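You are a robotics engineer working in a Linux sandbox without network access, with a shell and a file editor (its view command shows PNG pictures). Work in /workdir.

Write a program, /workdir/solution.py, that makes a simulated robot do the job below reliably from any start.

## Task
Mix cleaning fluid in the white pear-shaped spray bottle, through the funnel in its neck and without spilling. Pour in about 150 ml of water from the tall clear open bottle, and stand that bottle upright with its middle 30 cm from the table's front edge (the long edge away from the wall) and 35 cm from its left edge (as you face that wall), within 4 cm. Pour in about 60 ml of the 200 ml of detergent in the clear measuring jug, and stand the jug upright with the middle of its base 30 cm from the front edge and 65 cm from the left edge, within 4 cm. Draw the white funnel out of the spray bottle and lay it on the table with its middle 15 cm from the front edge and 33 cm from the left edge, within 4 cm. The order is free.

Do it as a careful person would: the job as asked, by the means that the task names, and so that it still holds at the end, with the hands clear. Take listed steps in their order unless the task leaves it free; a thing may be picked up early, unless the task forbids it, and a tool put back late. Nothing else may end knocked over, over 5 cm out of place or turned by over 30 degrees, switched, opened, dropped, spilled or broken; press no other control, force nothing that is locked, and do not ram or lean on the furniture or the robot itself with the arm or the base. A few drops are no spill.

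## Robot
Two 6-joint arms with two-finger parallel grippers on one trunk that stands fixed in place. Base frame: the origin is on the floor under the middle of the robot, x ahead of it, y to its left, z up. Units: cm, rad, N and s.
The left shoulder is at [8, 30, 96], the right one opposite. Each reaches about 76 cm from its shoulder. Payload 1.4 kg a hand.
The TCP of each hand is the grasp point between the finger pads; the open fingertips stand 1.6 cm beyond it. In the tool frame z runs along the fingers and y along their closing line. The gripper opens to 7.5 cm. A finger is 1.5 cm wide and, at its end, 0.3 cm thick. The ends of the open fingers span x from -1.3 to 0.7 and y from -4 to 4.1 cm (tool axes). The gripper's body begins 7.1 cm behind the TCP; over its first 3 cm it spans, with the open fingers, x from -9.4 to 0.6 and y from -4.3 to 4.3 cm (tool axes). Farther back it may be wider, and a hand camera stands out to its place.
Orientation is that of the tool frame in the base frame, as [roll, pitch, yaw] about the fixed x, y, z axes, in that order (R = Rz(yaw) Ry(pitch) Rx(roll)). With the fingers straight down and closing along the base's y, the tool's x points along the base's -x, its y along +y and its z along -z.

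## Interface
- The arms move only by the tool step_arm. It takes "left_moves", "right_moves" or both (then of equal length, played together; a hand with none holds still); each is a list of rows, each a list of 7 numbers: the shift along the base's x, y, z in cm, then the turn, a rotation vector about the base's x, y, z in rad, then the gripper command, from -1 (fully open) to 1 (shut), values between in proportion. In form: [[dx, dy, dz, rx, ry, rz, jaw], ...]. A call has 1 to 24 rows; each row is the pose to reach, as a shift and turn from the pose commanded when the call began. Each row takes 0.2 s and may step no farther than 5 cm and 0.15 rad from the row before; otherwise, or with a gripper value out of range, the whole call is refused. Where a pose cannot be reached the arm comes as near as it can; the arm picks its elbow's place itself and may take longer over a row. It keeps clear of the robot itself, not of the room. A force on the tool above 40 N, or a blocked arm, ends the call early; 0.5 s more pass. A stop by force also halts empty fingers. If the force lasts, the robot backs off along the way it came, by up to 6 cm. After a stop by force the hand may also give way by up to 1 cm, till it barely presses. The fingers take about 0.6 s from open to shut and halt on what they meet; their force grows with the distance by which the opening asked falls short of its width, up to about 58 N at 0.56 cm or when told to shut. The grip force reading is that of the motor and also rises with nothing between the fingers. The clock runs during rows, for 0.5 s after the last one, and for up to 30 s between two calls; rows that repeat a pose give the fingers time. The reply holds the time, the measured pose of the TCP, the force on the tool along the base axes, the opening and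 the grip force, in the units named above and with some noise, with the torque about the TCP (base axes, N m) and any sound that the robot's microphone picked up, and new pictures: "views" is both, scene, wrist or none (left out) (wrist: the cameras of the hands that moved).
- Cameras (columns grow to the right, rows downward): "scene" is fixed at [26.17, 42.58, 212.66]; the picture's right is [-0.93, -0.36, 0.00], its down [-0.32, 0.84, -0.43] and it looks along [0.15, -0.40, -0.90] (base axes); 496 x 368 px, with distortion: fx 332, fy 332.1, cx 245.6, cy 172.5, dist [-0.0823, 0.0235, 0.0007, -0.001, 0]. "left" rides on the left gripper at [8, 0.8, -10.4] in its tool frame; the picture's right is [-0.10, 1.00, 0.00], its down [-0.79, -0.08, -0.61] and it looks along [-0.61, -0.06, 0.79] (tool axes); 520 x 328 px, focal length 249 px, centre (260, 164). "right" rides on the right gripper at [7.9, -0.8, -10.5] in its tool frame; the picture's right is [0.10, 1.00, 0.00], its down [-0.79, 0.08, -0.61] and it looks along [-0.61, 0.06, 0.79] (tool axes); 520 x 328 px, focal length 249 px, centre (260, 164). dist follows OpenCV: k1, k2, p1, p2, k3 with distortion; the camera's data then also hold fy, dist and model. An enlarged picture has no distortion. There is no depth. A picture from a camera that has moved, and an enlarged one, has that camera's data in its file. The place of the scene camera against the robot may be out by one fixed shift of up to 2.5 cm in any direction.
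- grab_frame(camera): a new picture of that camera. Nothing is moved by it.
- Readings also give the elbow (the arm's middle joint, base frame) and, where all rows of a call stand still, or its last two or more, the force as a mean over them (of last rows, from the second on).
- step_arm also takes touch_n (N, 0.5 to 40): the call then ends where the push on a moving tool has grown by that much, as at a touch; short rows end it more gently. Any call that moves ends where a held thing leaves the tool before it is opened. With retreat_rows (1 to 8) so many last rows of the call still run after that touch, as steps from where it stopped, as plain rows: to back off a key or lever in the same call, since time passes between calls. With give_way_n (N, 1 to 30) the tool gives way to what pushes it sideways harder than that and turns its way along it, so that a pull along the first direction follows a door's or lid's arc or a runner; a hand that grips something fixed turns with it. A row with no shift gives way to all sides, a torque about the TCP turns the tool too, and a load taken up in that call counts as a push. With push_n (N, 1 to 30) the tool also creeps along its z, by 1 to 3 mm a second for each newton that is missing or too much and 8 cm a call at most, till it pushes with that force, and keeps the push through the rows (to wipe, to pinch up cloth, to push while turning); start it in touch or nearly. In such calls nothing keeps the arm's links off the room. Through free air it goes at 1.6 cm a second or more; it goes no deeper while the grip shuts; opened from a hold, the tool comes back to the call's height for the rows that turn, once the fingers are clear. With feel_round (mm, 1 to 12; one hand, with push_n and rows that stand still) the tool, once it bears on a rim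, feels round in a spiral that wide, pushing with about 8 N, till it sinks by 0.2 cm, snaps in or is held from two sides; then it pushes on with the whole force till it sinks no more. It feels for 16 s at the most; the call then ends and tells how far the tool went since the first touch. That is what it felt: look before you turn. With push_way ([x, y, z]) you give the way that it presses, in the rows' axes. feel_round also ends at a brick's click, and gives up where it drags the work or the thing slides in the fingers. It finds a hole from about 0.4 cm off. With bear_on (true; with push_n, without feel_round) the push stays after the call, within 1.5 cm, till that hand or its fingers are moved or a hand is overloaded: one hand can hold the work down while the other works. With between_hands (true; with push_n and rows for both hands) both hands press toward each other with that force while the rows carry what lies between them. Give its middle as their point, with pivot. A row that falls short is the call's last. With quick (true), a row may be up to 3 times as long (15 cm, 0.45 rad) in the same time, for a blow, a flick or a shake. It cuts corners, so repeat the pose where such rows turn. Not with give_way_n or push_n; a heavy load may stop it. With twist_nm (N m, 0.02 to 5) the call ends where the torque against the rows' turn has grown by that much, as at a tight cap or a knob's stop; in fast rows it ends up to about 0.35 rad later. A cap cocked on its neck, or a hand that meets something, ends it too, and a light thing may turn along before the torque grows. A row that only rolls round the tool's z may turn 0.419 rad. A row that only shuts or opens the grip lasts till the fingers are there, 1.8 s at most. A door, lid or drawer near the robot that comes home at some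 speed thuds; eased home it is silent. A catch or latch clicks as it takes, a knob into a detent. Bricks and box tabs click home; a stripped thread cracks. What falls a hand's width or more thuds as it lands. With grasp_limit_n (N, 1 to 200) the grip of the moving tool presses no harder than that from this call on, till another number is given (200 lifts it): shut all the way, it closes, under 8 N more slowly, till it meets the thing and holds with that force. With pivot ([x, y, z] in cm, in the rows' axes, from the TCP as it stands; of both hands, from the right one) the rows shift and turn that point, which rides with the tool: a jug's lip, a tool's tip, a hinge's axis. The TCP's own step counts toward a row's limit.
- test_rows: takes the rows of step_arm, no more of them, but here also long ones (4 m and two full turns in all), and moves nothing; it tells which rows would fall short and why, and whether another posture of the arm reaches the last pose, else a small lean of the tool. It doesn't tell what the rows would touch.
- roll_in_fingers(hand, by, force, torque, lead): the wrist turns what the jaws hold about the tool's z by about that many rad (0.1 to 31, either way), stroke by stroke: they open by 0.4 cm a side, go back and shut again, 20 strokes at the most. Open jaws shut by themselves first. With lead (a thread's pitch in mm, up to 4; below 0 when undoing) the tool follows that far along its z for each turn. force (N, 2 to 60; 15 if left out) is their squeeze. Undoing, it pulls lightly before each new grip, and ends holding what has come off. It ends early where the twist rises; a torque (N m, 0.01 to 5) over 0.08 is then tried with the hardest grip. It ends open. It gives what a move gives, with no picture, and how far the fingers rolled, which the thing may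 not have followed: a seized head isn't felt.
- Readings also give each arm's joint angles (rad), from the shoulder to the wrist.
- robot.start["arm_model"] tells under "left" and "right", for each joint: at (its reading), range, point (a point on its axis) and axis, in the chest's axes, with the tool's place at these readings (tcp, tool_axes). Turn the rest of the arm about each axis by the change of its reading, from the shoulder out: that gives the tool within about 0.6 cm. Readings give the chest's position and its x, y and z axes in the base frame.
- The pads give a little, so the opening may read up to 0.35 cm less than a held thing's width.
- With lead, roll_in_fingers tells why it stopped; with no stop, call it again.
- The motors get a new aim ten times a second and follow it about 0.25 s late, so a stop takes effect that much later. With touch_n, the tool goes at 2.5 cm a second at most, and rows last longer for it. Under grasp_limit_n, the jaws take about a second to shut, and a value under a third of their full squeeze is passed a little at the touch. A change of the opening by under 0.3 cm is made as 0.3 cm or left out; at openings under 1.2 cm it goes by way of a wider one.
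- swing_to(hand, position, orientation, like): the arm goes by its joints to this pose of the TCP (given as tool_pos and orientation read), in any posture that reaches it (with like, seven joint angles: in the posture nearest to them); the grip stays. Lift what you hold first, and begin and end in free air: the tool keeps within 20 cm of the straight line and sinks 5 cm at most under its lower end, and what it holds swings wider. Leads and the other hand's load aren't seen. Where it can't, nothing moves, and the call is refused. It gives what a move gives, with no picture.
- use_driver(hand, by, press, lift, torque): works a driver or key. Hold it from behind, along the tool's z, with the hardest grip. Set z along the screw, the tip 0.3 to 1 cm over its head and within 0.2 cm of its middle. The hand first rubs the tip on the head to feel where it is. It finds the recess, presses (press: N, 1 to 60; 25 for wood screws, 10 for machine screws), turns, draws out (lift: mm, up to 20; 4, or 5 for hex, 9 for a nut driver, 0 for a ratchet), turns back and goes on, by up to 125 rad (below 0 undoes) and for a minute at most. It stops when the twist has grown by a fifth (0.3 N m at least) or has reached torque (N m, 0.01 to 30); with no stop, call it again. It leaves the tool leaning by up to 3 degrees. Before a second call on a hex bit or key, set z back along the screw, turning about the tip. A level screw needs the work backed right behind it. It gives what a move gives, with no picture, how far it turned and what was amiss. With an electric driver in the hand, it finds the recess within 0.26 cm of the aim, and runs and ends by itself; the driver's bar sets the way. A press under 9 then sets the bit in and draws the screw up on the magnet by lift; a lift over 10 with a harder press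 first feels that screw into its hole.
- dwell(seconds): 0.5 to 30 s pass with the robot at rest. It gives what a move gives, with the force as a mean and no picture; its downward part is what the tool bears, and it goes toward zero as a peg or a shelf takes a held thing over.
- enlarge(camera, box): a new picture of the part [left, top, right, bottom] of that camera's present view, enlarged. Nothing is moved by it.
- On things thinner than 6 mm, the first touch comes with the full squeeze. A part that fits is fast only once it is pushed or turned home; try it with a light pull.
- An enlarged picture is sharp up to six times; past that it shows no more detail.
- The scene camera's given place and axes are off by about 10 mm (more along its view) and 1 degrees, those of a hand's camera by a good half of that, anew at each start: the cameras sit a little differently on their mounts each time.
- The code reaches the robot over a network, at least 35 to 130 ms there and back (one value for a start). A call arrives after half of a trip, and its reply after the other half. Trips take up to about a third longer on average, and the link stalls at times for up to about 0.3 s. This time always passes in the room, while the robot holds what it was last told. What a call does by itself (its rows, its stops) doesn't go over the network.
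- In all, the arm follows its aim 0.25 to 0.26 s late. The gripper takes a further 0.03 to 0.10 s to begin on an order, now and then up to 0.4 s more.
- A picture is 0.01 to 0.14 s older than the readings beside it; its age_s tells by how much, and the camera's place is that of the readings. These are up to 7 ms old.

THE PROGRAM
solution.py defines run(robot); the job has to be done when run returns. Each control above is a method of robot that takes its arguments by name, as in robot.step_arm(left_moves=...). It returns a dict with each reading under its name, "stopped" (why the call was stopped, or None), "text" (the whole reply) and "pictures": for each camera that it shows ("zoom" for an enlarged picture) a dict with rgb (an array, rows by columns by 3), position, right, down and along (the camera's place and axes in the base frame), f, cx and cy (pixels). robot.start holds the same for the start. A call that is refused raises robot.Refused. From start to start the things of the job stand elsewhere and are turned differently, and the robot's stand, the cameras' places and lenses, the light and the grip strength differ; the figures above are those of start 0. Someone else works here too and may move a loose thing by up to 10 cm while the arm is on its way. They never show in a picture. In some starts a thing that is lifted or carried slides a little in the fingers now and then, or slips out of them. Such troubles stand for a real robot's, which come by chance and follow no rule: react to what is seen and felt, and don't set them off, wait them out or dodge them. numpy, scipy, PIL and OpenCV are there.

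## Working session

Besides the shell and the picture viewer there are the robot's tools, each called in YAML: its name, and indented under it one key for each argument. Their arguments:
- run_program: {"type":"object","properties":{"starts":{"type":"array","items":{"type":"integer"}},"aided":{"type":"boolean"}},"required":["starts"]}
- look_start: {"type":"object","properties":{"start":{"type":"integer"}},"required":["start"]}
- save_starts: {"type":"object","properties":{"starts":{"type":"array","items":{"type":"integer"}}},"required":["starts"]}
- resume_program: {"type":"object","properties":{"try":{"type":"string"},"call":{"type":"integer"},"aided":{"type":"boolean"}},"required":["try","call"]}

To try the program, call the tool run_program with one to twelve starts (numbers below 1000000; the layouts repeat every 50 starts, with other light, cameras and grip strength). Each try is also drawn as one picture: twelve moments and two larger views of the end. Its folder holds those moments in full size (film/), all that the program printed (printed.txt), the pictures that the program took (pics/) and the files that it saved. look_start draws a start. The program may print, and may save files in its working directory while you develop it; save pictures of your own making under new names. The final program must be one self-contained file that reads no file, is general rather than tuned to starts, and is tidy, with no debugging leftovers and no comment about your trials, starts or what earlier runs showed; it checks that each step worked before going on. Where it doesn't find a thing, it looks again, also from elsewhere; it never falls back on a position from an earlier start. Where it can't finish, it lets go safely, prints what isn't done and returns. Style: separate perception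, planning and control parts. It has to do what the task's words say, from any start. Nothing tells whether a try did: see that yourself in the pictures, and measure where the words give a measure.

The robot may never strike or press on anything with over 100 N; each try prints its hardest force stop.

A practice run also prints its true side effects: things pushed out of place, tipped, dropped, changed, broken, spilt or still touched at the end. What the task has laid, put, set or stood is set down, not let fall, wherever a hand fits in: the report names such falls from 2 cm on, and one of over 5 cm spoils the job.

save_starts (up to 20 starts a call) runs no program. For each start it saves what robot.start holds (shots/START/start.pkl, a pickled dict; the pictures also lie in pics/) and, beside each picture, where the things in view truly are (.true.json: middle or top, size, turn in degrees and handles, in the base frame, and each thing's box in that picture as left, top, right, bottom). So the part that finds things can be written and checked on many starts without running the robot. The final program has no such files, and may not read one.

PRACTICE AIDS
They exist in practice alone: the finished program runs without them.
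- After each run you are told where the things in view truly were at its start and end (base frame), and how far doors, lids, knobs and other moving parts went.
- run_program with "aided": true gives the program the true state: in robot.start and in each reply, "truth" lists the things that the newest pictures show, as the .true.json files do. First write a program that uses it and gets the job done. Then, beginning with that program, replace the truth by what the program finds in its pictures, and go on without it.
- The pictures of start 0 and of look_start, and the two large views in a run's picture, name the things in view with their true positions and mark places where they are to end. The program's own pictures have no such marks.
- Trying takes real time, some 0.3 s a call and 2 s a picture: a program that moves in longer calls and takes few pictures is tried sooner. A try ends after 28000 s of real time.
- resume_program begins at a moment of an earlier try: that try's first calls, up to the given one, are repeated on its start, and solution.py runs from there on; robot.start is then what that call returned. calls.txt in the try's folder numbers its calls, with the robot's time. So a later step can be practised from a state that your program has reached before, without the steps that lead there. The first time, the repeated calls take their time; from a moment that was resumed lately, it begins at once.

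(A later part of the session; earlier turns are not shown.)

```bash
cd /workdir/dev; cat src/70_handling.py
```

```text
# ----------------------------------------------------------------------------------------------
# Control: taking, leaving and pouring
# ----------------------------------------------------------------------------------------------

MOST_SLIDE = 1.8    # a vessel that has slid farther is put down and taken anew


class Hands:
    """What the two arms do among the things on the table."""

    def __init__(self, link):
        self.arms = [Arm(link, side) for side in SIDES]
        self.world = World(link, self.arms)

    def other(self, arm):
        return self.arms[arm is self.arms[0]]

    def get_ready(self):
        """Brings the hands out of the scene camera's view and finds where their cameras sit."""
        for arm in self.arms:
            start = arm.aim[:3, 3]
            arm.move([tool_pose(start + 3 * UP, bearing(start - shoulder_of(arm.side)), 60 * DEG), rest_pose(arm.side)])
            for swivel in (-15, 15, 0):
                if arm.camera.calibrate():
                    break
                arm.move(rest_pose(arm.side) @ turn(x=swivel * DEG))
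            else:
                raise Trouble(f"the {arm.side} camera does not see its fingers")

    def travel(self, arm, goal):
        space = Space(self.world, arm, arm.opening, arm.held, arm.hold)
        arm.move(space.route(arm.aim, goal), 0.6 if arm.held else 1.0)

    def park(self, arm):
        rest = arm.to_place(rest_pose(arm.side))
        if moved(arm.aim, rest) > 1:
            self.travel(arm, rest)

    def locate(self, thing):
        """Makes sure where a thing is: where it was, else anywhere on the table, else as seen from a hand."""
        world = self.world
        if thing in world.places and world.refresh(thing):
            return
        for arm in self.arms:
            self.park(arm)
        if thing in world.places and world.refresh(thing) or not world.survey([thing]):
            return
        for arm in [each for each in self.arms if not each.held]:
            arm.set_opening(FULL_OPENING)
            self.travel(arm, lookout_pose(arm.side, world.table))
            found = world.search(arm, thing)
            self.park(arm)
            if found:
                return
        raise Trouble(f"the {thing.name} was not found")

    def take(self, thing, choice, stand=None):
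        """Takes the thing as chosen and returns where it was. If it sits in a stand, the two are seen as one."""
        world, arm, grip, stand = self.world, choice.arm, choice.grip, stand or thing
        seat = inverse(world.places[stand]) @ choice.place
        self.park(self.other(arm))
        arm.set_opening(grip.opening)
        self.travel(arm, choice.place @ grip.way[0])
        world.sight(arm, stand)
        trail = [arm.goal]
        try:
            for look in range(3):
                arm.move(world.places[stand] @ seat @ grip.way[1], 0.7, trimmed=look > 0)
                arm.settle()
                if world.sight(arm, stand) < 0.4:
                    break
            place = world.places[stand] @ seat
            trail.insert(0, arm.goal)
            arm.move(place @ grip.way[1:], 0.4, trimmed=True)
            arm.settle()
            world.check_still()
            arm.shut(thing, grip, place)
        except Trouble:
            arm.let_go(grip.opening)
            arm.move(arm.to_place(np.array(trail)), 0.4)
            raise
        del world.places[stand]
        return place

    def check_hold(self, arm):
        """Looks how the funnel has turned in the fingers. The clear vessels show too faintly from so near."""
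        if arm.held is FUNNEL:
            with suppress(Trouble):
                self.world.sight_held(arm)

    def lift(self, arm, volume=0.0):
        """Lifts the thing that was just taken. If it has not come along, it is left where it stood."""
        thing, place = arm.held, arm.held_place
        arm.move(shift(z=np.array([0.3, LIFT])) @ arm.aim, 0.6, arm.burden(volume))
        self.check_hold(arm)
        drop = self.world.find_drop(arm)
        if drop > MOST_SLIDE:
            arm.note_slide(shift(z=-drop) @ arm.held_place)
            self.set_down(arm, place)
            raise Trouble(f"the {thing.name} slid in the fingers")

    def set_down(self, arm, place):
        """Lowers the held thing till the table bears it, lets go and draws the fingers back."""
        arm.move(shift(z=np.array([-0.4, -0.3])) @ place @ arm.hold, 0.3, [arm.load, arm.load * [1, 1, 1, 0]], True)
        for _ in range(3):
            early = (arm.reading - arm.goal)[2, 3]
            if -1.2 < early < 1.5:
                break
            arm.note_slide(shift(z=-early) @ arm.held_place)
            arm.move(shift(z=-0.3) @ place @ arm.hold, 0.3)
        away = place @ arm.present_grip().way[1]
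        self.world.places[arm.held] = place
        arm.let_go(arm.grip.opening)
        arm.move(away, 0.4)

    def leave(self, arm, place):
        """Carries the held thing to this place and sets it down."""
        self.travel(arm, shift(z=LIFT) @ place @ arm.hold)
        self.check_hold(arm)
        self.world.check_still()
        arm.move(shift(z=1.5) @ place @ arm.hold, 0.4)
        arm.settle(0.5)
        self.set_down(arm, place)

    def back_off(self, arm):
        """Draws the fingers back from a thing that has slipped out; a vessel is reckoned to stand under them."""
        thing, arm.lost = arm.lost, None
        if isinstance(thing, Vessel):
            self.world.places[thing] = standing([*arm.held_place[:2, 3], bearing(arm.held_place[:3, 0])])
        if thing:
            arm.move(arm.aim @ inverse(arm.grip.way[-1]) @ arm.grip.way[1], 0.4)

    def put(self, arm, goal, limit=2 * TOO_RISKY):
        self.check_hold(arm)
        place, cost = plan_put(self.world, arm, arm.held, arm.present_grip(), goal)
        if not cost < limit:
            raise Trouble(f"there is no room to put the {arm.held.name} down")
        self.leave(arm, place)


class Pour:
    """Tips the vessel in one hand over the funnel, a part of the dose at a time, while the other hand watches."""

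    FLOW_TIME = 6.0

    def __init__(self, hands, arm, dose):
        self.hands, self.world, self.dose = hands, hands.world, dose
        self.arm, self.watcher, self.vessel = arm, hands.other(arm), arm.held
        self.stance = None
        self.tilt = 0.0
        self.seen = None    # the vessel's pose as the watcher last saw it

    def run(self):
        hands, world, arm, dose = self.hands, self.world, self.arm, self.dose
        hands.park(self.watcher)
        world.check_still()
        self.stance, cost = plan_pour(world, arm, self.vessel, arm.present_grip(), dose.kept)
        if not cost < 2 * TOO_RISKY:
            raise Trouble(f"there is no room to pour from the {self.vessel.name}")
        hands.travel(arm, self._hand_at(0.0))
        hands.travel(self.watcher, plan_watch(world, self.watcher, arm, self.stance, dose.volume, dose.kept))
        bias = arm.bias
        try:
            self._pour_dose()
        finally:
            if arm.held:
                self._tip(0.0, 0.6)
            arm.bias = bias
        hands.park(self.watcher)

    def _pour_dose(self):
        dose = self.dose
        dose.begin()
        self._tip(WATCH_TILT, 0.6)
        self._line_up()
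        dose.note_level(self._measure(dose.volume, 0.3 * dose.amount))
        for _ in range(12):
            if dose.done:
                return
            dose.note_pour(self._trickle())
            self._look()
            dose.note_level(self._measure(dose.volume, 0.25 * dose.amount))
        raise Trouble(f"too little runs out of the {self.vessel.name}")

    def _hand_at(self, tilts):
        return pour_poses(self.world.places[SPRAYER], self.vessel, self.stance, tilts) @ self.arm.hold

    def _tip(self, tilt, pace, trimmed=False):
        """Tips the vessel to this tilt, allowing for the weight that runs out."""
        tilts = np.linspace(self.tilt, tilt, 10)
        loads = [self.arm.burden(self.dose.left_at(max(each, self.tilt)), each) for each in tilts]
        self.arm.move(self._hand_at(tilts), pace, loads, trimmed)
        self.tilt = tilt

    def _line_up(self):
        """Finds how the vessel stands to the funnel. What is amiss is laid to the arm, unless it is a long slide."""
        arm = self.arm
        self.world.sight(self.watcher, SPRAYER, enlarged=True)
        self.seen = self.world.watch(self.watcher, arm, (3 if self.vessel is JUG else 1.2) * DEG)
        slide = (inverse(arm.held_place) @ self.seen)[2, 3]
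        if slide < -MOST_SLIDE:
            arm.note_slide(arm.held_place @ shift(z=slide))
            raise Trouble(f"the {self.vessel.name} slid in the fingers")
        arm.bias = difference(self.seen @ arm.hold, arm.reading)

    def _look(self):
        """Checks that the funnel is where it was, and that the vessel lies in the fingers as it did."""
        arm = self.arm
        self.world.check_seen(self.watcher, SPRAYER)
        self.seen = self.world.watch(self.watcher, arm, 1.5 * DEG)
        along, _, deep = (inverse(arm.pose) @ self.seen @ arm.hold)[:3, 3]
        if np.hypot(along, deep / 2) > (1.0 if self.vessel is JUG else 0.65):
            arm.note_slide(self.seen)
            raise Trouble(f"the {self.vessel.name} slid in the fingers")

    def _measure(self, expected, doubt):
        """The detergent shows to the watcher; water only to a camera that looks up at its surface from near by."""
        if self.vessel is JUG:
            return self.world.gauge(self.watcher, JUG, self.seen, expected, doubt)
        self._tip(0.0, 0.6)
        volume = self._measure_water(expected, doubt)
        self._tip(WATCH_TILT, 0.6)
        self._look()
        return volume

    def _measure_water(self, expected, doubt):
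        for guess in (expected, expected - 70, expected + 70):
            self.arm.move(gauge_pose(self._hand_at(0.0), guess), 0.5)
            self.arm.wait(1.0)
            self.arm.camera.look(self.arm.opening)
            with suppress(Trouble):
                return self.world.gauge(self.arm, BOTTLE, self.arm.held_place, expected, doubt)
        raise Trouble(f"the level in the {self.vessel.name} does not show")

    def _trickle(self):
        """Lets the next part of the dose run out; returns the tilt at which it did."""
        arm, aim = self.arm, self.dose.next_tilt
        try:
            self._tip(min(self.dose.brink - 5 * DEG, aim - 10 * DEG), 0.5)
            arm.settle()
            if self.dose.in_dips:
                self._tip(aim, 0.3, trimmed=True)
            else:
                self._tip(aim - 1.5 * DEG, 0.15, trimmed=True)
                self._tip(self.tilt + np.clip(aim - tilt_of(arm.held_place), 0, 3 * DEG), 0.12, trimmed=True)
                arm.wait(self.FLOW_TIME)
            return tilt_of(arm.held_place)
        finally:
            if arm.held:
                self.tilt = tilt_of(arm.aim @ inverse(arm.hold))
                self._tip(WATCH_TILT, 0.5, trimmed=True)
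```

```bash
cd /workdir/dev; cat src/80_job.py
```

```text
# ----------------------------------------------------------------------------------------------
# The job
# ----------------------------------------------------------------------------------------------

GOALS = {BOTTLE: (30, 35), JUG: (30, 65), FUNNEL: (15, 33)}     # from the table's front and left edges
NEAR_ENOUGH = 3.2
TRIES = 9


class Job:
    """The steps in their order, each tried again from what is seen until it has worked."""

    def __init__(self, robot):
        self.hands = Hands(Link(robot))
        self.world = self.hands.world
        self.doses = {BOTTLE: Dose(BOTTLE, "water", 150, 270), JUG: Dose(JUG, "detergent", 60, 200)}
        self.origins = {}       # where each thing was last taken from
        self.placed = set()     # the things that were seen at their goals

    def goal(self, thing):
        front, left = GOALS[thing]
        return apply(self.world.table, (front, -left, 0))

    def undone(self):
        return ([f"pouring the {dose.name}" for dose in self.doses.values() if not dose.done]
                + [f"putting the {thing.name} in its place" for thing in GOALS if thing not in self.placed])

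    def due(self):
        """The things that there is something to do with now."""
        vessels = [vessel for vessel, dose in self.doses.items() if not dose.done or vessel not in self.placed]
        poured = all(dose.done for dose in self.doses.values())
        return vessels + [FUNNEL] * (poured and FUNNEL not in self.placed)

    def carry_out(self):
        self.hands.get_ready()
        for thing in self.world.survey([SPRAYER, JUG, BOTTLE]):
            self.hands.locate(thing)
        failures = dict.fromkeys(GOALS, 0)
        while self.due():
            thing = min(self.due(), key=lambda each: failures[each] // 2)
            if failures[thing] >= TRIES or any(arm.held for arm in self.hands.arms):
                raise Trouble(f"the {thing.name} could not be dealt with")
            try:
                self.serve(thing)
            except Trouble as trouble:
                print(f"Trying again, as {trouble}.")
                failures[thing] += 1
                self.free_hands()
            if not self.due():
                self.free_hands()
                for each in GOALS:
                    self.check_place(each)

    def serve(self, thing):
        """Does what is left to do with one thing."""
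        to_pour = thing in self.doses and not self.doses[thing].done
        if not to_pour and thing in self.world.places and self.check_place(thing):
            return
        self.placed.discard(thing)
        arm = self.fetch_funnel() if thing is FUNNEL else self.fetch_vessel(thing)
        if to_pour:
            despite_moves(lambda: Pour(self.hands, arm, self.doses[thing]).run())
        despite_moves(lambda: self.hands.put(arm, self.goal(thing)))
        self.hands.park(arm)
        if not self.check_place(thing):
            raise Trouble(f"the {thing.name} is off its place")

    def check_place(self, thing):
        self.placed.discard(thing)
        self.hands.locate(thing)
        middle = apply(self.world.places[thing], FUNNEL_MIDDLE if thing is FUNNEL else thing.middle)
        if np.linalg.norm((middle - self.goal(thing))[:2]) < NEAR_ENOUGH:
            self.placed.add(thing)
        return thing in self.placed

    def fetch_vessel(self, vessel):
        """Lifts the vessel with a grip fit for pouring, after turning it where that is needed; returns the arm."""
        hands, dose = self.hands, self.doses[vessel]
        for _ in range(4):
            hands.locate(vessel)
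            choice = plan_vessel(self.world, vessel, None if dose.done else dose.kept, self.goal(vessel))
            self.origins[vessel] = hands.take(vessel, choice)[:3, 3]
            hands.lift(choice.arm, dose.volume)
            if choice.target is None:
                return choice.arm
            hands.leave(choice.arm, choice.target)
        raise Trouble(f"the {vessel.name} does not come round")

    def fetch_funnel(self):
        """Draws the funnel out of the spray bottle, or lifts it from the table; returns the arm."""
        hands, world = self.hands, self.world
        if SPRAYER not in world.places and world.refresh(SPRAYER, world.places[BARE_SPRAYER]):
            del world.places[BARE_SPRAYER]
        if SPRAYER in world.places:
            hands.locate(SPRAYER)
            choice = cheapest(draw_choices(world, self.goal(FUNNEL)), "draw the funnel")
            place = hands.take(FUNNEL, choice, SPRAYER)
            world.places[BARE_SPRAYER] = place @ shift(z=-FUNNEL_SEAT)
            choice.arm.move(draw_poses(place, choice.arm, choice.target) @ choice.arm.hold, 0.3, choice.arm.burden())
            choice.arm.settle(0.8)
        else:
            hands.locate(FUNNEL)
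            choice = cheapest(pick_up_choices(world, self.goal(FUNNEL)), "pick the funnel up")
            self.origins[FUNNEL] = apply(hands.take(FUNNEL, choice), FUNNEL_MIDDLE)
            hands.lift(choice.arm)
        return choice.arm

    def free_hands(self):
        """Puts down what a hand holds, at its goal, where it came from or wherever there is room; parks the arms."""
        for arm in sorted(self.hands.arms, key=lambda each: each.held is not None):
            if arm.held:
                spares = apply(self.world.table, lattice([12, 22], np.arange(-15, -90, -15), [0]))
                spots = [self.origins.get(arm.held, self.goal(arm.held)), self.goal(arm.held), *spares]
                for limit, spot in product((TOO_RISKY, np.inf), spots):
                    if arm.held:
                        with suppress(Trouble):
                            self.hands.put(arm, spot, limit)
            with suppress(Trouble):
                self.hands.back_off(arm)
            with suppress(Trouble):
                self.hands.park(arm)


def despite_moves(step):
    """Does a step, and does it anew when a thing is found to have moved."""
    for _ in range(3):
        with suppress(Moved):
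            return step()
    return step()


def run(robot):
    job = Job(robot)
    try:
        job.carry_out()
    except Trouble as trouble:
        print(f"Giving up, as {trouble}.")
        job.free_hands()
    for dose in job.doses.values():
        print(f"Poured about {dose.poured:.0f} ml of {dose.name}.")
    print("Not done: " + ", ".join(job.undone()) + "." if job.undone() else "All done.")
```

```bash
cd /workdir/dev; cat src/38_world.py src/55_dose.py src/34_scene.py
```

```text
# ----------------------------------------------------------------------------------------------
# Perception: where everything is
#
# Places are kept in the scene camera's frame. Each arm has a bias that leads from its readings to
# that frame; it is renewed whenever the hand's camera sees a thing whose place is known.
# ----------------------------------------------------------------------------------------------

# Fits better than these are trusted.
SURE = {SPRAYER: 0.62, BARE_SPRAYER: 0.55, JUG: 0.55, BOTTLE: 0.42, FUNNEL: 0.7}
SURE_FROM_HAND = 0.4
CLEARLY_BETTER = 0.06   # a fit has to be this much better than what is believed to replace it


def moved(pose, origin):
    return float(np.linalg.norm(pose[:3, 3] - origin[:3, 3]))


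class World:
    """The table, the things on it, and the looks that keep their places up to date."""

    def __init__(self, link, arms):
        self.scene = SceneCamera(link)
        self.arms = arms
        self.table = None
        self.places = {}                        # the poses of the things that are not in a hand
        self.clutter = np.zeros((0, 4))
        self.blind_spots = np.zeros((0, 3))     # places from which a hand's camera failed to see

    def balls(self, *but):
        """Balls that fill the things and the arms, but for those named."""
        places = {**self.places, **{arm.held: arm.held_place for arm in self.arms if arm.held}}
        parts = [place_balls(place, thing.balls) for thing, place in places.items() if thing not in but]
        return np.concatenate([np.zeros((0, 4)), *parts, *(arm.balls() for arm in self.arms if arm not in but)])

    def _hide_others(self, picture, camera, point, *but):
        """Leaves out of the picture whatever is in front of the point."""
        balls = place_balls(inverse(camera), self.balls(*but) + [0, 0, 0, 0.4])
        picture.hide_balls(balls[np.linalg.norm(balls[:, :3], axis=1) < np.linalg.norm(point - camera[:3, 3])])

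    def _free_spots(self, thing):
        """All spots on the near part of the table that no other thing takes."""
        spots = apply(self.table, lattice(np.arange(1, 50, 0.5), np.arange(-110, -2, 0.5), [0]))[:, :2]
        for other, place in self.places.items():
            if other is not thing:
                spots = spots[np.linalg.norm(spots - apply(place, other.middle)[:2], axis=1) > 6]
        return spots

    # From the scene camera

    def survey(self, things):
        """Looks the whole table over for these things; returns those that were not seen."""
        panorama, camera = self.scene.panorama(), self.scene.pose
        if self.table is None:
            self.table, camera = self.scene.find_table(panorama), self.scene.pose
        unseen = []
        for thing in things:
            panorama.hide_balls(place_balls(inverse(camera), self.balls(thing)))
            if not self.refresh(thing, find_on_table(panorama, camera, thing, self._free_spots(thing))[0]):
                unseen.append(thing)
        panorama.hide_balls(place_balls(inverse(camera), self.balls() + [0, 0, 0, 2.5]))
        self.clutter = self.scene.find_clutter(panorama, self.table)
        return unseen

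    def _close_up(self, thing, place, reach):
        picture = self.scene.close_up(apply(place, thing.middle), 14 + reach)
        self._hide_others(picture, self.scene.pose, place[:3, 3], thing)
        return picture

    def refresh(self, thing, guess=None):
        """Looks closely for a thing at a guessed place, or where it was and around there; tells whether it was seen."""
        known, guess = guess is None, self.places[thing] if guess is None else guess
        camera, middle = self.scene.pose, apply(guess, thing.middle)[:2]
        picture, view = self._close_up(thing, guess, 2), inverse(camera) @ guess
        share = share_shown(picture, thing.outline, view)
        if share < 0.35:
            return False
        place, quality = find_on_table(picture, camera, thing, middle + lattice(span(2, 0.35), span(2, 0.35)))
        if quality > SURE[thing]:
            if not known or quality > agreement_near(picture, thing.outline, view, thing.middle) + CLEARLY_BETTER:
                self.places[thing] = make_pose(place[:3, 3] - guess[:3, 3]) @ guess if thing.round else place
            return True
        if not known or share < 0.6:
            return False
        picture = self._close_up(thing, guess, 12)
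        picture.hide_balls(place_balls(inverse(camera), self.balls(thing)))
        place, quality = find_on_table(picture, camera, thing, middle + lattice(span(12, 0.35), span(12, 0.35)))
        return quality > 0.8 * SURE[thing] and self.refresh(thing, place)

    def find_drop(self, arm):
        """How much lower than expected the thing hangs that an arm has just lifted."""
        thing, place = arm.held, arm.held_place
        picture, view = self._close_up(thing, place, 2), inverse(self.scene.pose)
        drops = np.arange(0, LIFT + 2, 0.75)
        fits = [refine(picture, thing.outline, lambda step: view @ nudge(step, arm.pose[:3, 3]) @ lower,
                       np.zeros(6), [0.35, 0.35, 0.6] + [2 * DEG] * 3, (7, 5, 3, 2)) for lower in shift(z=-drops) @ place]
        best = np.argmax([quality for _, quality in fits] - CLEARLY_BETTER * (drops > 1))
        return drops[best] - fits[best][0][2]

    def check_still(self):
        """Makes sure that nothing on the table has moved; returns the things that were seen."""
        before = dict(self.places)
        seen = [thing for thing in before if self.refresh(thing)]
        for thing in seen:
            if moved(self.places[thing], before[thing]) > 1.5:
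                raise Moved(f"the {thing.name} has moved")
        return seen

    # From the hands

    def search(self, arm, thing):
        """Looks the table over from a hand, which first takes its bearings from what is known."""
        for landmark in set(self.places) - {thing}:
            with suppress(Trouble):
                self.sight(arm, landmark)
        picture = arm.camera.look(arm.opening)
        picture.hide_balls(place_balls(inverse(arm.eye), self.balls(thing, arm)))
        place, quality = find_on_table(picture, arm.eye, thing, self._free_spots(thing))
        if quality > SURE_FROM_HAND + 0.12:
            self.places[thing] = place
        return quality > SURE_FROM_HAND + 0.12

    def _fit_from(self, arm, thing, pose_of, spread, enlarged):
        """Fits unknowns to what a hand's camera shows of the thing. Also tells whether they clearly differ from 0."""
        expected = pose_of(np.zeros(len(spread)))

        def cleared(picture):
            self._hide_others(picture, arm.eye, apply(arm.eye @ expected, thing.middle), thing, arm)
            for holder in self.arms:
                for corners in gripper_blocks(holder.opening) * (holder.held is thing and holder is not arm):
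                    picture.hide(apply(inverse(arm.eye) @ holder.pose, corners), 2)
            return picture

        picture = cleared(arm.camera.look(arm.opening))
        values, quality = fit(picture, thing.side_view, pose_of, spread)
        if quality < SURE_FROM_HAND:
            self.blind_spots = np.r_[self.blind_spots, [arm.eye[:3, 3]]]
            raise Trouble(f"the {arm.side} hand does not see the {thing.name}")
        if enlarged:
            picture = cleared(arm.camera.close_up(arm.opening, place_balls(pose_of(values), thing.balls)))
            values, quality = refine(picture, thing.side_view, pose_of, values, spread, (8, 5, 3, 3, 2))
        return values, quality > agreement_near(picture, thing.side_view, expected, thing.middle) + CLEARLY_BETTER

    def sight(self, arm, thing, enlarged=False):
        """Looks at a thing on the table from the hand; returns how far it was from where the arm expected it."""
        expected = inverse(arm.pose) @ self.places[thing]
        confirmed = thing in self.check_still()
        place, reading = self.places[thing], arm.reading
        tied = any(each.sighted_at is not None for each in self.arms)
        fresh = arm.sighted_at is not None and len(between(reading, arm.sighted_at, 14, 25 * DEG)) == 1
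        bias = arm.bias * [1, 1, 1 if fresh else 0.5, 1, 1, 1]
        spread = [1.0 if tied else 2.5] * 2 + [0.4 if fresh else 0.6] + [(1.3 if fresh else 3) * DEG] * 3 + [2 * DEG]

        def pose_of(values):
            hand = nudge(bias + values[..., :6], reading[:3, 3]) @ reading
            return inverse(hand @ arm.camera.mount) @ place @ turn(z=values[..., 6])

        values, _ = self._fit_from(arm, thing, pose_of, spread, enlarged)
        drift = values[:3] * [1, 1, 0] * (tied and not confirmed)
        self.places[thing] = make_pose(-drift) @ place @ turn(z=values[6])
        arm.bias, arm.sighted_at = bias + values[:6] - np.r_[drift, 0, 0, 0], reading
        for other in self.arms:
            if other.sighted_at is None:
                other.bias[:2] = arm.bias[:2]
        surprise = moved(inverse(arm.pose) @ self.places[thing], expected)
        if fresh and surprise > 2.5:
            raise Moved(f"the {thing.name} is not where it was")
        return surprise

    def check_seen(self, arm, thing):
        """Makes sure that a thing is still where this hand, which has not moved, last saw it."""
        self.check_still()
        view = inverse(arm.eye) @ self.places[thing]
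        values, changed = self._fit_from(arm, thing, lambda step: view @ nudge(step, thing.middle),
                                         [1, 1, 0.1] + [0.3 * DEG] * 3, False)
        if changed and np.linalg.norm(values[:3]) > 0.7:
            raise Moved(f"the {thing.name} has moved")

    def sight_held(self, arm):
        """Looks from the hand at how the thing lies in its fingers."""
        view, hold = inverse(arm.hold @ arm.camera.mount), arm.hold
        values, changed = self._fit_from(arm, arm.held, lambda step: view @ nudge(step, hold[:3, 3]),
                                         [0.6] * 3 + [4 * DEG] * 3, False)
        if changed:
            arm.hold = inverse(nudge(values, hold[:3, 3])) @ hold

    def watch(self, watcher, arm, play):
        """The pose of the held thing, as the other hand sees it; it is expected to be turned by about this play."""
        place, centre = arm.held_place, arm.hold[:3, 3]
        view = inverse(watcher.eye) @ place
        values, _ = self._fit_from(watcher, arm.held, lambda step: view @ nudge(step, centre),
                                   [0.8, 0.8, 1.6, play, play, play], True)
        return place @ nudge(values, centre)

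    @staticmethod
    def gauge(viewer, vessel, place, expected, doubt):
        """What the vessel holds, by the latest picture of the viewer's camera."""
        volume, clearness = read_gauge(viewer.camera.latest, vessel, inverse(viewer.eye) @ place, place[2, :3],
                                       expected, doubt)
        if clearness < 0.62:
            raise Trouble(f"the level in the {vessel.name} does not show")
        return volume
class Dose:
    """How much is to be poured from a vessel, and how far to tip it for the next part of that.

    A small dose is poured in dips: so briefly that only a share of what stands over the lip runs out.
    """

    def __init__(self, vessel, name, amount, usual_fill):
        self.vessel, self.name, self.amount = vessel, name, amount
        self.in_dips = amount < 100
        self.share = 0.36 if self.in_dips else 1.0
        self.volume = usual_fill    # what the vessel holds now
        self.fill = None            # what it was first seen to hold
        self.lag = 0.0              # how much farther it has to be tipped than its shape says
        self.flowed = False
        self.last_pour = None       # the tilt of a pour that is not yet measured, and the volume before it

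    @property
    def poured(self):
        return 0.0 if self.fill is None else self.fill - self.volume

    @property
    def kept(self):
        """What is to stay in the vessel."""
        return self.volume + self.poured - self.amount

    @property
    def done(self):
        return self.poured > 0.94 * self.amount

    @property
    def brink(self):
        """The tilt at which it begins to run."""
        return self._tilt_for(self.volume, 0) + self.lag

    @property
    def next_tilt(self):
        missing = self.amount - self.poured
        part = missing * (0.4 if not self.flowed else 0.65 if missing > 0.25 * self.amount else 0.9)
        return self._tilt_for(self.volume, min(part, 18 if self.in_dips else 70)) + self.lag

    def _tilt_for(self, volume, part):
        """The tilt at which, by the vessel's shape, a pour takes this part from this volume."""
        return self.vessel.tilt_keeping(volume - part / self.share)

    def left_at(self, tilt):
        """What is reckoned to be left after a pour at this tilt."""
        return self.volume - self.share * max(self.volume - self.vessel.capacity(max(tilt - self.lag, 0)), 0)

    def begin(self):
        """Forgets what was learnt with another grip or stance."""
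        self.lag, self.flowed, self.last_pour = -1 * DEG, False, None

    def note_pour(self, tilt):
        self.last_pour, self.volume = (tilt, self.volume), self.left_at(tilt)

    def note_level(self, volume):
        """Takes a measured volume, and learns from it how the last pour went."""
        if self.last_pour:
            tilt, before = self.last_pour
            lag, ran = tilt - self._tilt_for(before, max(before - volume, 0)), before - volume > 0.05 * self.amount
            if abs(lag) > 7 * DEG or volume > before + 0.25 * self.amount:
                raise Trouble(f"the level in the {self.vessel.name} does not go with how far it was tipped")
            self.lag, self.flowed = lag if ran else max(lag, self.lag), self.flowed or ran
        self.volume, self.last_pour = volume, None
        if self.fill is None:
            self.fill = volume
# ----------------------------------------------------------------------------------------------
# Perception: the scene camera
# ----------------------------------------------------------------------------------------------


def camera_pose(data):
    pose = make_pose(data["position"])
    pose[:3, :3] = Rotation.from_matrix(np.c_[data["right"], data["down"], data["along"]]).as_matrix()
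    return pose


def as_picture(data):
    return Picture(data["rgb"], data["f"], (data["cx"], data["cy"]))


class SceneCamera:
    """The fixed camera. The table's edges put its pose right; then it finds what stands on the table."""

    ZOOM = 2.6

    def __init__(self, link):
        self.link = link
        self.data = link.start["pictures"]["scene"]
        self.pose = camera_pose(self.data)
        self.size = np.array(self.data["rgb"].shape[1::-1])
        self.centre = np.array([self.data["cx"], self.data["cy"]])

    def _enlarge(self, corner, size):
        box = [int(value) for value in np.r_[corner, corner + size]]
        return self.link.call("enlarge", camera="scene", box=box)["pictures"]["zoom"]

    def panorama(self):
        """The whole view, put together from nine enlarged pictures."""
        size = tuple(int(side) for side in self.size * self.ZOOM)
        focal, centre = self.data["f"] * self.ZOOM, self.centre * self.ZOOM
        rgb, missing = np.zeros((size[1], size[0], 3), np.uint8), np.ones(size[::-1], np.uint8)
        for corner in lattice([0, 0.32, 0.64], [0, 0.32, 0.64]):
            part = self._enlarge(corner * self.size, 0.36 * self.size)
            scale = focal / part["f"]
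            warp = np.c_[scale * np.eye(2), centre - scale * np.array([part["cx"], part["cy"]])]
            filled = cv2.erode((part["rgb"].max(2) > 0).astype(np.uint8), np.ones((3, 3)), borderValue=0)
            fresh = cv2.warpAffine(filled, warp, size, flags=cv2.INTER_NEAREST) * missing > 0
            rgb[fresh] = cv2.warpAffine(np.asarray(part["rgb"], np.uint8), warp, size)[fresh]
            missing[fresh] = 0
        picture = Picture(rgb, focal, centre)
        picture.hidden = cv2.dilate(missing, np.ones((9, 9)))
        return picture

    def close_up(self, point, half):
        """An enlarged picture that reaches this far to each side of the point."""
        local = apply(inverse(self.pose), point)
        ray = local[:2] / local[2]
        pixel = self.centre + self.data["f"] * ray * (1 + self.data.get("dist", [0])[0] * ray @ ray)
        size = self.size * min(1.0, 2 * half * self.data["f"] / local[2] / self.size[1])
        return as_picture(self._enlarge(np.clip(pixel - size / 2, 0, self.size - size), size))

    def find_table(self, panorama):
        """The pose of the table's front left corner. Also corrects the camera's own pose."""
        small = cv2.resize(panorama.rgb, None, fx=1 / 3, fy=1 / 3, interpolation=cv2.INTER_AREA) + 6
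        warmth = 150 * np.log(small[..., :1] / small[..., 1:2])
        coarse = Picture(np.dstack([warmth, warmth, 20 * np.log(small[..., 1:2])]),
                         panorama.focal / 3, (panorama.centre - 1) / 3)
        coarse.hidden = cv2.dilate(cv2.resize(panorama.hidden, small.shape[1::-1]), np.ones((5, 5)))
        given = camera_pose(self.data)
        places = lattice(np.arange(15, 55, 1.0), np.arange(5, 85, 1.0), [0])
        scores = agreement(coarse, table_outline, inverse(given) @ standing(places), 3)
        spread = [1.5] * 3 + [1.2 * DEG] * 3 + [500, 500, 0.3 * DEG]

        def pose_of(values):
            return inverse(nudge(values, given[:3, 3]) @ given) @ standing(values[..., 6:])

        fits = [refine(coarse, table_outline, pose_of, np.r_[np.zeros(6), places[i]], spread, (12, 8, 5, 3, 2))
                for i in best_apart(scores, places, 5, 3)]
        values, quality = max(fits, key=lambda each: each[1])
        if quality < 0.4:
            raise Trouble("the table's edges were not found")
        values, _ = refine(panorama, table_outline, pose_of, values, spread, (4, 3, 2))
        self.pose = nudge(values, given[:3, 3]) @ given
        return standing(values[6:])

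    def find_clutter(self, panorama, table):
        """Balls over whatever else lies on the table, which is told by its sharp edges."""
        cell = 2.5
        cells = apply(table, lattice(np.arange(4, 60, cell), np.arange(4 - TABLE_WIDTH, -3, cell), [2.0]))
        pixels = panorama.project(apply(inverse(self.pose), cells[:, None] + lattice(span(1, 0.25), span(1, 0.25), [0])))
        shades = np.log(cv2.GaussianBlur(panorama.rgb, (0, 0), 1) + 8)
        sharp = cv2.morphologyEx(shades, cv2.MORPH_GRADIENT, np.ones((5, 5))).max(2)
        taken = ((sample(sharp, pixels) > 0.55) & panorama.shows(pixels)).mean(1) > 0.2
        return np.c_[cells[taken], np.full(taken.sum(), cell)]
```

```bash
cd /workdir/dev; cat debug.py x_jug.py x_block.py; cat s.py; cat core.py; cat t_plan.py; ls
```

```text
# ---- dev hooks (appended by build.sh dev) ----
import pickle as _pk, time as _tm, traceback as _tb
np.set_printoptions(precision=2, suppress=True, linewidth=200)
_LOG, _NOW = [], {"t": 0, "truth": {}}
_out = open("debug.txt", "w")
def _say(*a): print("%5.1f" % _NOW["t"], *a, file=_out, flush=True)
def _p(T): return "%s az%d pitch%d" % (T[:3, 3].round(1), bearing(T[:3, 2]) / DEG, -np.arcsin(np.clip(T[2, 2],-1,1)) / DEG)
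def _d(d): return "%s %s" % (d[:3].round(1), (d[3:] / DEG).round(1))
def _n(t): return {SPRAYER: "S", BARE_SPRAYER: "B", JUG: "J", BOTTLE: "W", FUNNEL: "F"}[t]
def _keep(tag, picture, thing, pose, **k):
    _LOG.append(dict(tag=tag, t=_NOW["t"], rgb=picture.rgb.astype("u1"), f=picture.focal, c=picture.centre, hidden=np.packbits(picture.hidden, 1), thing=thing and thing.name, pose=pose, **k))
    return len(_LOG) - 1
def _hook(owner, name):
    def deco(f):
        old = owner[name] if isinstance(owner, dict) else getattr(owner, name)
        new = lambda *a, **k: f(old, *a, **k)
        owner.__setitem__(name, new) if isinstance(owner, dict) else setattr(owner, name, new)
    return deco
_last = {}
@_hook(globals(), "refine")
def _(old, picture, outline, pose_of, *a):
    r = old(picture, outline, pose_of, *a); _last.update(pic=picture, pose=pose_of(r[0]), q=r[1]); return r
@_hook(globals(), "agreement_near")
def _(old, *a):
    keep = dict(_last); r = old(*a); _last.update(keep, h0=r); return r
@_hook(World, "find_drop")
def _(old, self, arm):
    r = old(self, arm); tr = _NOW["truth"].get(arm.held.name, {})
    _say("drop %.1f foot believed %.1f true" % (r, arm.held_place[2, 3]), tr.get("foot_top_z"), "#%d" % _keep("scene", _last["pic"], arm.held, inverse(self.scene.pose) @ shift(z=-r) @ arm.held_place)); return r
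@_hook(globals(), "fit")
def _(old, picture, outline, pose_of, *a):
    r = old(picture, outline, pose_of, *a); _last.update(pic=picture, pose=pose_of(r[0]), q=r[1], q0=r[1]); return r
@_hook(World, "_fit_from")
def _(old, self, arm, thing, *a):
    try: return old(self, arm, thing, *a)
    finally:
        _last["id"] = "#%d q%.2f/%.2f/%.2f" % (_keep(arm.side, _last["pic"], thing, _last["pose"]), _last["q0"], _last["q"], _last.get("h0", 0))
        if _last["q0"] < SURE_FROM_HAND: _say("  failed fit", _last["id"])
@_hook(HandCamera, "calibrate")
def _(old, self):
    m = self.mount; r = old(self); _say("calibrate", self.side, "q%.2f" % _last["q"], _d(difference(self.mount, m))); return r
@_hook(globals(), "find_on_table")
def _(old, picture, camera, thing, spots):
    r = old(picture, camera, thing, spots); _last["sq"] = r[1]
    if (r[1] < SURE[thing] + 0.04 or thing is FUNNEL) and picture.rgb.shape[1] < 600: _say("  weak scene fit", _n(thing), r[0][:2, 3], "q%.2f #%d" % (r[1], _keep("scene", picture, thing, inverse(camera) @ r[0])))
    _last["scene"] = picture, inverse(camera) @ r[0]
    return r
@_hook(World, "refresh")
def _(old, self, thing, *a, **k):
    b = self.places.get(thing); r = old(self, thing, *a, **k)
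    if r and (b is None or moved(b, self.places[thing]) > 0.5): _say("  scene:", _n(thing), "q%.2f" % _last["sq"], apply(self.places[thing], FUNNEL_MIDDLE if thing is FUNNEL else thing.middle)[:2] - self.table[:2, 3], "yaw %d" % (bearing(self.places[thing][:3, 0]) / DEG), "" if b is None else "MOVED " + _d(difference(self.places[thing], b)) + " #%d" % _keep("scene", _last["scene"][0], thing, _last["scene"][1]))
    return r
@_hook(World, "survey")
def _(old, self, *a):
    r = old(self, *a)
    if "off" not in _NOW and SPRAYER in self.places and "spray bottle" in _NOW["truth"]: _NOW["off"] = (self.places[SPRAYER][:3, 3] - _NOW["truth"]["spray bottle"]["centre"]) * [1, 1, 0]
    _pk.dump((self.clutter, self.table), open("clutter.pkl", "wb")); return r
@_hook(World, "sight")
def _(old, self, arm, thing, *a, **k):
    r = old(self, arm, thing, *a, **k); _say("sight", arm.side, _n(thing), _last["id"], "surprise %.2f bias" % r, _d(arm.bias)); return r
def _err(arm):
    tr = _NOW["truth"].get(arm.held.name)
    if not tr: return ""
    m = apply(arm.held_place, {FUNNEL: FUNNEL_MIDDLE, JUG: (-1.35, 0, 7.25), BOTTLE: (0, 0, 11.45)}[arm.held])
    return "tilt %.1f/%s err %s" % (tilt_of(arm.held_place) / DEG, tr.get("tilt"), (m - tr["centre"] - _NOW.get("off", 0)).round(1))
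@_hook(World, "sight_held")
def _(old, self, arm, *a, **k):
    h = arm.hold; old(self, arm, *a, **k)
    _say("held", _n(arm.held), _last["id"], "" if h is arm.hold else "HOLD " + _d(difference(arm.hold, h)), _err(arm))
    _LOG[-1].update(place=arm.held_place)
@_hook(World, "watch")
def _(old, self, watcher, arm, *a):
    r = old(self, watcher, arm, *a)
    _say("watch", _n(arm.held), _last["id"], "in tool", _d(difference(inverse(arm.pose) @ r @ arm.hold, np.eye(4))), _err(arm))
    _LOG[-1].update(place=arm.held_place); return r
@_hook(Arm, "note_slide")
def _(old, self, *a):
    h = self.hold; old(self, *a); _say("HOLD", _d(difference(self.hold, h)), _err(self))
@_hook(Arm, "_send")
def _(old, self, *a, **k):
    def rel():
        tr = self.held and _NOW["truth"].get(self.held.name)
        return tr and apply(inverse(self.reading), tr["centre"]).tolist()
    b, o = rel(), self.opening; old(self, *a, **k); c = rel()
    if b and c and np.linalg.norm(np.subtract(b, c)) > 2.3: _say("  TRUESLIDE", _n(self.held), np.subtract(c, b).round(1), o, self.opening, _err(self))
@_hook(globals(), "read_gauge")
def _(old, picture, vessel, view, up, expected, doubt):
    r = old(picture, vessel, view, up, expected, doubt)
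    if vessel is BOTTLE: _keep("own", picture, vessel, view)
    _last["c"] = r[1]; _say("GAUGE", _n(vessel), "#%d" % (len(_LOG) - 1), "%.1f c%.2f expected %.0f" % (*r, expected))
    _LOG[-1].update(gauge=(view, up, expected, doubt), extra=[vessel.waterlines(vessel.filled(r[0], up)[-1] @ up, up)[0][::3]]); return r
@_hook(Dose, "note_pour")
def _(old, self, tilt):
    _last["aimed"] = self.next_tilt; old(self, tilt)
@_hook(Dose, "note_level")
def _(old, self, volume):
    p = self.last_pour; old(self, volume)
    if not p: _say("DOSE fill %.1f c%.2f" % (volume, _last["c"]))
    if p: _say("DOSE aimed %.1f %s left %.1f c%.2f poured %.1f lag %.1f" % (_last["aimed"] / DEG, _last.get("tt") or p[0] / DEG, volume, _last["c"], self.poured, self.lag / DEG))
@_hook(Arm, "wait")
def _(old, self, seconds):
    old(self, seconds)
    if seconds > 3 and self.held: _last["tt"] = _err(self)
@_hook(Arm, "_stay")
def _(old, self):
    R = self.link.readings; _say("STAY lead", _d(difference(self.sent, self.reading)), "joints", R[self.side + "_joint angles"], "cmd", joints_for(self.side, self.sent)[0], R[self.side + "_ft_force"], R[self.side + "_moment"], "trim", _d(self.trim)); old(self)
@_hook(Arm, "_step")
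def _(old, self, *a, **k):
    old(self, *a, **k); d = difference(self.sent, self.reading); n = np.linalg.norm(d[:3])
    if n > _last.get("lead", 4): _last["lead"] = n; _say("  lead %.1f" % n, _d(d), joints_for(self.side, self.reading)[0], "trim", _d(self.trim))
@_hook(Arm, "shut")
def _(old, self, thing, grip, place):
    try: old(self, thing, grip, place)
    finally: _say("shut", self.side, _n(thing), self.opening, _p(self.pose), "off", _d(difference(inverse(place) @ self.pose, grip.way[-1])))
@_hook(Arm, "let_go")
def _(old, self, *a):
    _say("let go", self.side, _p(self.pose), "miss", _d(difference(self.reading, self.goal)), "trim", _d(self.trim), _NOW["truth"].get(self.held and self.held.name, {}).get("foot_top_z")); r = self.reading
    old(self, *a); _say("   sprang", _d(difference(self.reading, r)))
@_hook(Arm, "move")
def _(old, self, *a, **k):
    old(self, *a, **k); d = difference(self.reading, self.goal)
    if np.linalg.norm(d[:3]) > 1.7: _say("  move", self.side, _p(self.goal), "miss", _d(d), "load", self.load[3:])
@_hook(globals(), "cheapest")
def _(old, choices, what):
    r = old(choices, what); _say("plan", what, r.arm.side, "cost %.1f" % r.cost, _p(r.place @ r.grip.way[-1])); return r
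@_hook(globals(), "plan_watch")
def _(old, world, watcher, arm, stance, *a):
    r = old(world, watcher, arm, stance, *a); _say("stance", wrap(stance) / DEG, "eye", (r @ watcher.camera.mount)[:3, 3].round()); return r
@_hook(Trouble, "__init__")
def _(old, self, *a): old(self, *a); _say("TROUBLE", *a)
class _Robot:
    def __init__(s, r):
        s.r = r; s.start = dict(r.start); s.Refused = r.Refused
        if "left" not in s.start["pictures"]: s.start["pictures"] = {c: r.grab_frame(camera=c)["pictures"][c] for c in ("scene", "left", "right")}
    def __getattr__(s, n):
        def call(**k):
            r = getattr(s.r, n)(**k); _NOW["t"] = r.get("t", _NOW["t"])
            if r.get("truth"): _NOW["truth"].update({t["name"]: t for t in r["truth"]})
            extra = [l for l in r["text"].split("\n") if not l.startswith(("left_", "right_", "chest", "t:", "stops so", "left joints", "right joints")) and l.strip()]
            if extra and not r.get("pictures"): _say("  text:", extra)
            return r
        return call
@_hook(globals(), "run")
def _(old, robot):
    try: old(_Robot(robot))
    except Exception: _say(_tb.format_exc()); print("CRASH", _tb.format_exc()[-300:])
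    finally: _pk.dump(_LOG, open("fits.pkl", "wb"))

TRIES = 1
@_hook(Job, "due")
def _(old, self): return [t for t in old(self) if t is JUG]
@_hook(Job, "free_hands")
def _(old, self): raise SystemExit
@_hook(globals(), "run")
def _(old, robot):
    with suppress(SystemExit): old(robot)

def _lg(arm, tag):
    R = arm.link.readings; d = difference(arm.sent, arm.reading)
    _say("LG", tag, "%.1f %.1f" % (np.linalg.norm(d[:3]), np.linalg.norm(d[3:]) / DEG), (100 * (joints_for(arm.side, arm.reading)[0] - joints_for(arm.side, arm.sent)[0])).round(1), "model %.1f" % moved(arm.sent, arm.goal), "z %.1f" % arm.reading[2, 3])
@_hook(Arm, "_stay")
def _(old, self):
    for i in range(3): _lg(self, "stopped"); self.wait(0.7)
    old(self); _lg(self, "stayed")
@_hook(Pour, "_pour_dose")
def _(old, self):
    arm = self.arm
    for t in (10, 20, 30, 38, 45, 52, 58, 62, 58, 45, 30):
        with suppress(Trouble): self._tip(t * DEG, 0.3); _lg(arm, t)
    self._tip(0, 0.5); self.hands.park(self.watcher)
    base = arm.aim
    for dx, dz, p in ((0, 3, 0), (0, 6, 10), (0, 9, 20), (3, 12, 25), (6, 14, 30), (0, 0, 0)):
        with suppress(Trouble): arm.move(shift(0, dx, dz) @ base @ turn(y=-p * DEG), 0.2); _lg(arm, (dx, dz, p))
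    raise SystemExit
import sys,glob,re
for d in sorted(glob.glob(f'/workdir/runs/{sys.argv[1]}_start*'),key=lambda s:int(s.split('start')[-1])):
    L=open(d+'/debug.txt').read().split('\n'); dose=[]; odd=[]; q={}
    for l in L:
        if m:=re.search(r'DOSE fill (\d+)\.\d c0(\S+)',l): dose.append(f'| F{m[1]}({m[2]})')
        elif m:=re.search(r'DOSE aimed.* c(\S+) poured (\S+)\.\d lag (\S+)',l): dose.append(f'{m[2]}[{m[3]}]'+(f'({m[1]})' if float(m[1])<0.72 else ''))
        elif re.search(r'TROUBLE|^ *\S+ HOLD|TRUESLIDE|text|Error|failed fit',l) or (m:=re.search(r'drop (\S+)',l)) and abs(float(m[1]))>1.2: odd.append(l[:130])
        if m:=re.search(r'(sight \w+|watch|held) (\w) #(\d+) q(\S+?)/',l):
            k=m[1][0]+m[2]; q[k]=min(q.get(k,(9,)),(float(m[4]),m[3]))
    print('==',d.split('/')[-1],' '.join(f'{k}{v[0]:.2f}#{v[1]}' for k,v in q.items() if v[0]<0.6)); print(' '.join(dose))
    for l in odd[:int(sys.argv[2]) if sys.argv[2:] else 8]: print(l)
import glob,pickle,json,os
for _f in sorted(glob.glob('/workdir/dev/src/*.py')): exec(compile(open(_f).read(),_f,'exec'))
np.set_printoptions(precision=2,suppress=True,linewidth=200)
def P_(d): return Picture(d['rgb'],d['f'],(d['cx'],d['cy']))
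def campose(d):
    T=np.eye(4); U,_,V=np.linalg.svd(np.c_[d['right'],d['down'],d['along']]); T[:3,:3]=U@V; T[:3,3]=d['position']; return T
def truth(s):
    t={}
    for c in ('left','right','scene'): t.update({x['name']:x for x in json.load(open(f'/workdir/shots/{s%50}/pics/000_{c}.true.json'))['things']})
    j=t['measuring jug']; a=j['yaw']*DEG
    return dict(W=shift(*t['water bottle']['centre'][:2],92),S=shift(*t['spray bottle']['centre'][:2],92)@turn(z=t['funnel']['yaw']*DEG+np.pi),
      J=shift(*j['centre'][:2],92)@turn(z=a+np.pi)@shift(1.35),T=np.array(t['brown table']['top']))
def draw(pic,items,k=1,text='',crop=None):
    im=pic.rgb[:,:,::-1]; im=(np.clip(im/np.percentile(im,99.7),0,1)**.7*255).astype('u1'); im[pic.hidden>0,0]//=2
    im=cv2.resize(im,None,fx=k,fy=k,interpolation=cv2.INTER_CUBIC)
    for (o,T),c in zip(items,[(0,255,0),(0,0,255),(0,255,255),(255,0,255)]*9):
        px=pic.project(apply(T,o(inverse(T)[:3,3])[0]))
        for u in (px+.5)*k-.5:
            if np.abs(u).max()<9999: cv2.circle(im,tuple(int(x) for x in np.rint(u*8)),5,c,-1,cv2.LINE_AA,3)
    if crop:
        c=((px.min(0)+px.max(0))/2*k); im=cv2.getRectSubPix(im,crop,tuple(map(float,c)))
    cv2.putText(im,text,(3,13),0,.45,(0,255,255)); return im
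def sheet(ims,n,out='/workdir/dev/m.png',k=1):
    H=max(i.shape[0] for i in ims); W=max(i.shape[1] for i in ims)
    ims=[cv2.copyMakeBorder(i,0,H-i.shape[0],0,W-i.shape[1],0) for i in ims]
    while len(ims)%n: ims.append(ims[0]*0)
    cv2.imwrite(out,cv2.resize(np.vstack([np.hstack(ims[i:i+n]) for i in range(0,len(ims),n)]),None,fx=k,fy=k,interpolation=cv2.INTER_AREA))
def logs(pat):
    for d in sorted(glob.glob('/workdir/runs/'+pat),key=lambda d:(d.split('/')[-1][:3],int(d.split('start')[1].split('_')[0]))):
        if os.path.exists(d+'/log.pkl'): yield int(d.split('start')[1].split('_')[0]),pickle.load(open(d+'/log.pkl','rb'))
def toolpose(r,h):
    T=np.eye(4); T[:3,:3]=Rotation.from_euler('xyz',r[h+'_orientation']).as_matrix(); T[:3,3]=r[h+'_tool_pos']; return T
import sys,time; sys.path.insert(0,'/workdir/dev')
from core import *
class Fake:
    def __init__(s,st): s.start=pickle.load(open(f'/workdir/shots/{st}/start.pkl','rb'))
def mk(s,noise=0):
    f=Fake(s%50); arms=[Arm(f,h) for h in SIDES]; w=World(f,arms); tr=truth(s); rng=np.random.default_rng(s)
    for a in arms: a.goal=a.sent=a.reading=rest_pose(a.side); a.bias=noise*rng.normal(0,1,6)*[.7,.7,.6,3.5*DEG,3.5*DEG,.7*DEG]
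    w.table=standing([*(tr['T'][:2]+[-40.5,60]),0]); w.places={SPRAYER:tr['S'],JUG:tr['J'],BOTTLE:tr['W']}
    w.clutter=place_balls(w.table,np.c_[lattice([30,32.5,35],[-84,-87,-90],[2]),[2.5]*9]); return w,arms
az=lambda p:bearing(p[:3,2])/DEG
if __name__=='__main__':
  for s in range(int(sys.argv[1]),int(sys.argv[2])):
    if s%50>=40: continue
    w,arms=mk(s,s>=50); G={BOTTLE:apply(w.table,(30,-35,0)),JUG:apply(w.table,(30,-65,0)),FUNNEL:apply(w.table,(15,-33,0))}; t0=time.time(); o='%2d'%s
    try:
        for v,kept in((BOTTLE,120),(JUG,140)):
            for k in range(4):
                c=plan_vessel(w,v,kept,G[v])
                if c.target is None: break
                o+=' | turn %s %.1f %d>%d'%(c.arm.side[0],c.cost,bearing(-c.place[:3,0])/DEG,bearing(-c.target[:3,0])/DEG); w.places[v]=c.target
            d,cp=plan_pour(w,c.arm,v,c.grip,kept); p,cq=plan_put(w,c.arm,v,c.grip,G[v])
            o+=' | %s %s az%d %.1f pour%d/%d %.1f put%d %.1f'%(v.name[0],c.arm.side[0],az(c.place@c.grip.way[-1]),c.cost-cp-cq,*np.round(wrap(d)/DEG),cp,az(p@c.grip.way[-1]),cq); w.places[v]=p
        c=cheapest(draw_choices(w,G[FUNNEL]),'funnel'); p,cq=plan_put(w,c.arm,FUNNEL,c.grip,G[FUNNEL])
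        o+=' | F %s %.1f az%d p%d lean%d put %.1f'%(c.arm.side[0],c.cost-cq,az(c.place@c.grip.way[-1]),round(-np.arcsin(c.grip.way[-1][2,2])/DEG),round(c.target/DEG),cq)
    except (Trouble,ValueError) as e: o+=' !! '+str(e)
    print(o,'%.0fs'%(time.time()-t0))
__pycache__
build.sh
core.py
debug.py
e1.py
e2.py
e3.py
e4.py
e5.py
ed.py
fingerfit.py
flow.py
g1.py
g2.py
g3.py
jugfit.py
last.sh
lib.py
lst.py
m.png
m2.png
mJ.png
mS.png
mW.png
mont.py
par.json
rect.py
s.py
sh.py
shapefit.py
show.py
sol_015.py
src
src_014
t_bias.py
t_plan.py
t_scene.py
tile.py
v.sh
w.py
x_block.py
x_data.py
x_dip.py
x_flow.py
x_jug.py
x_press.py
```

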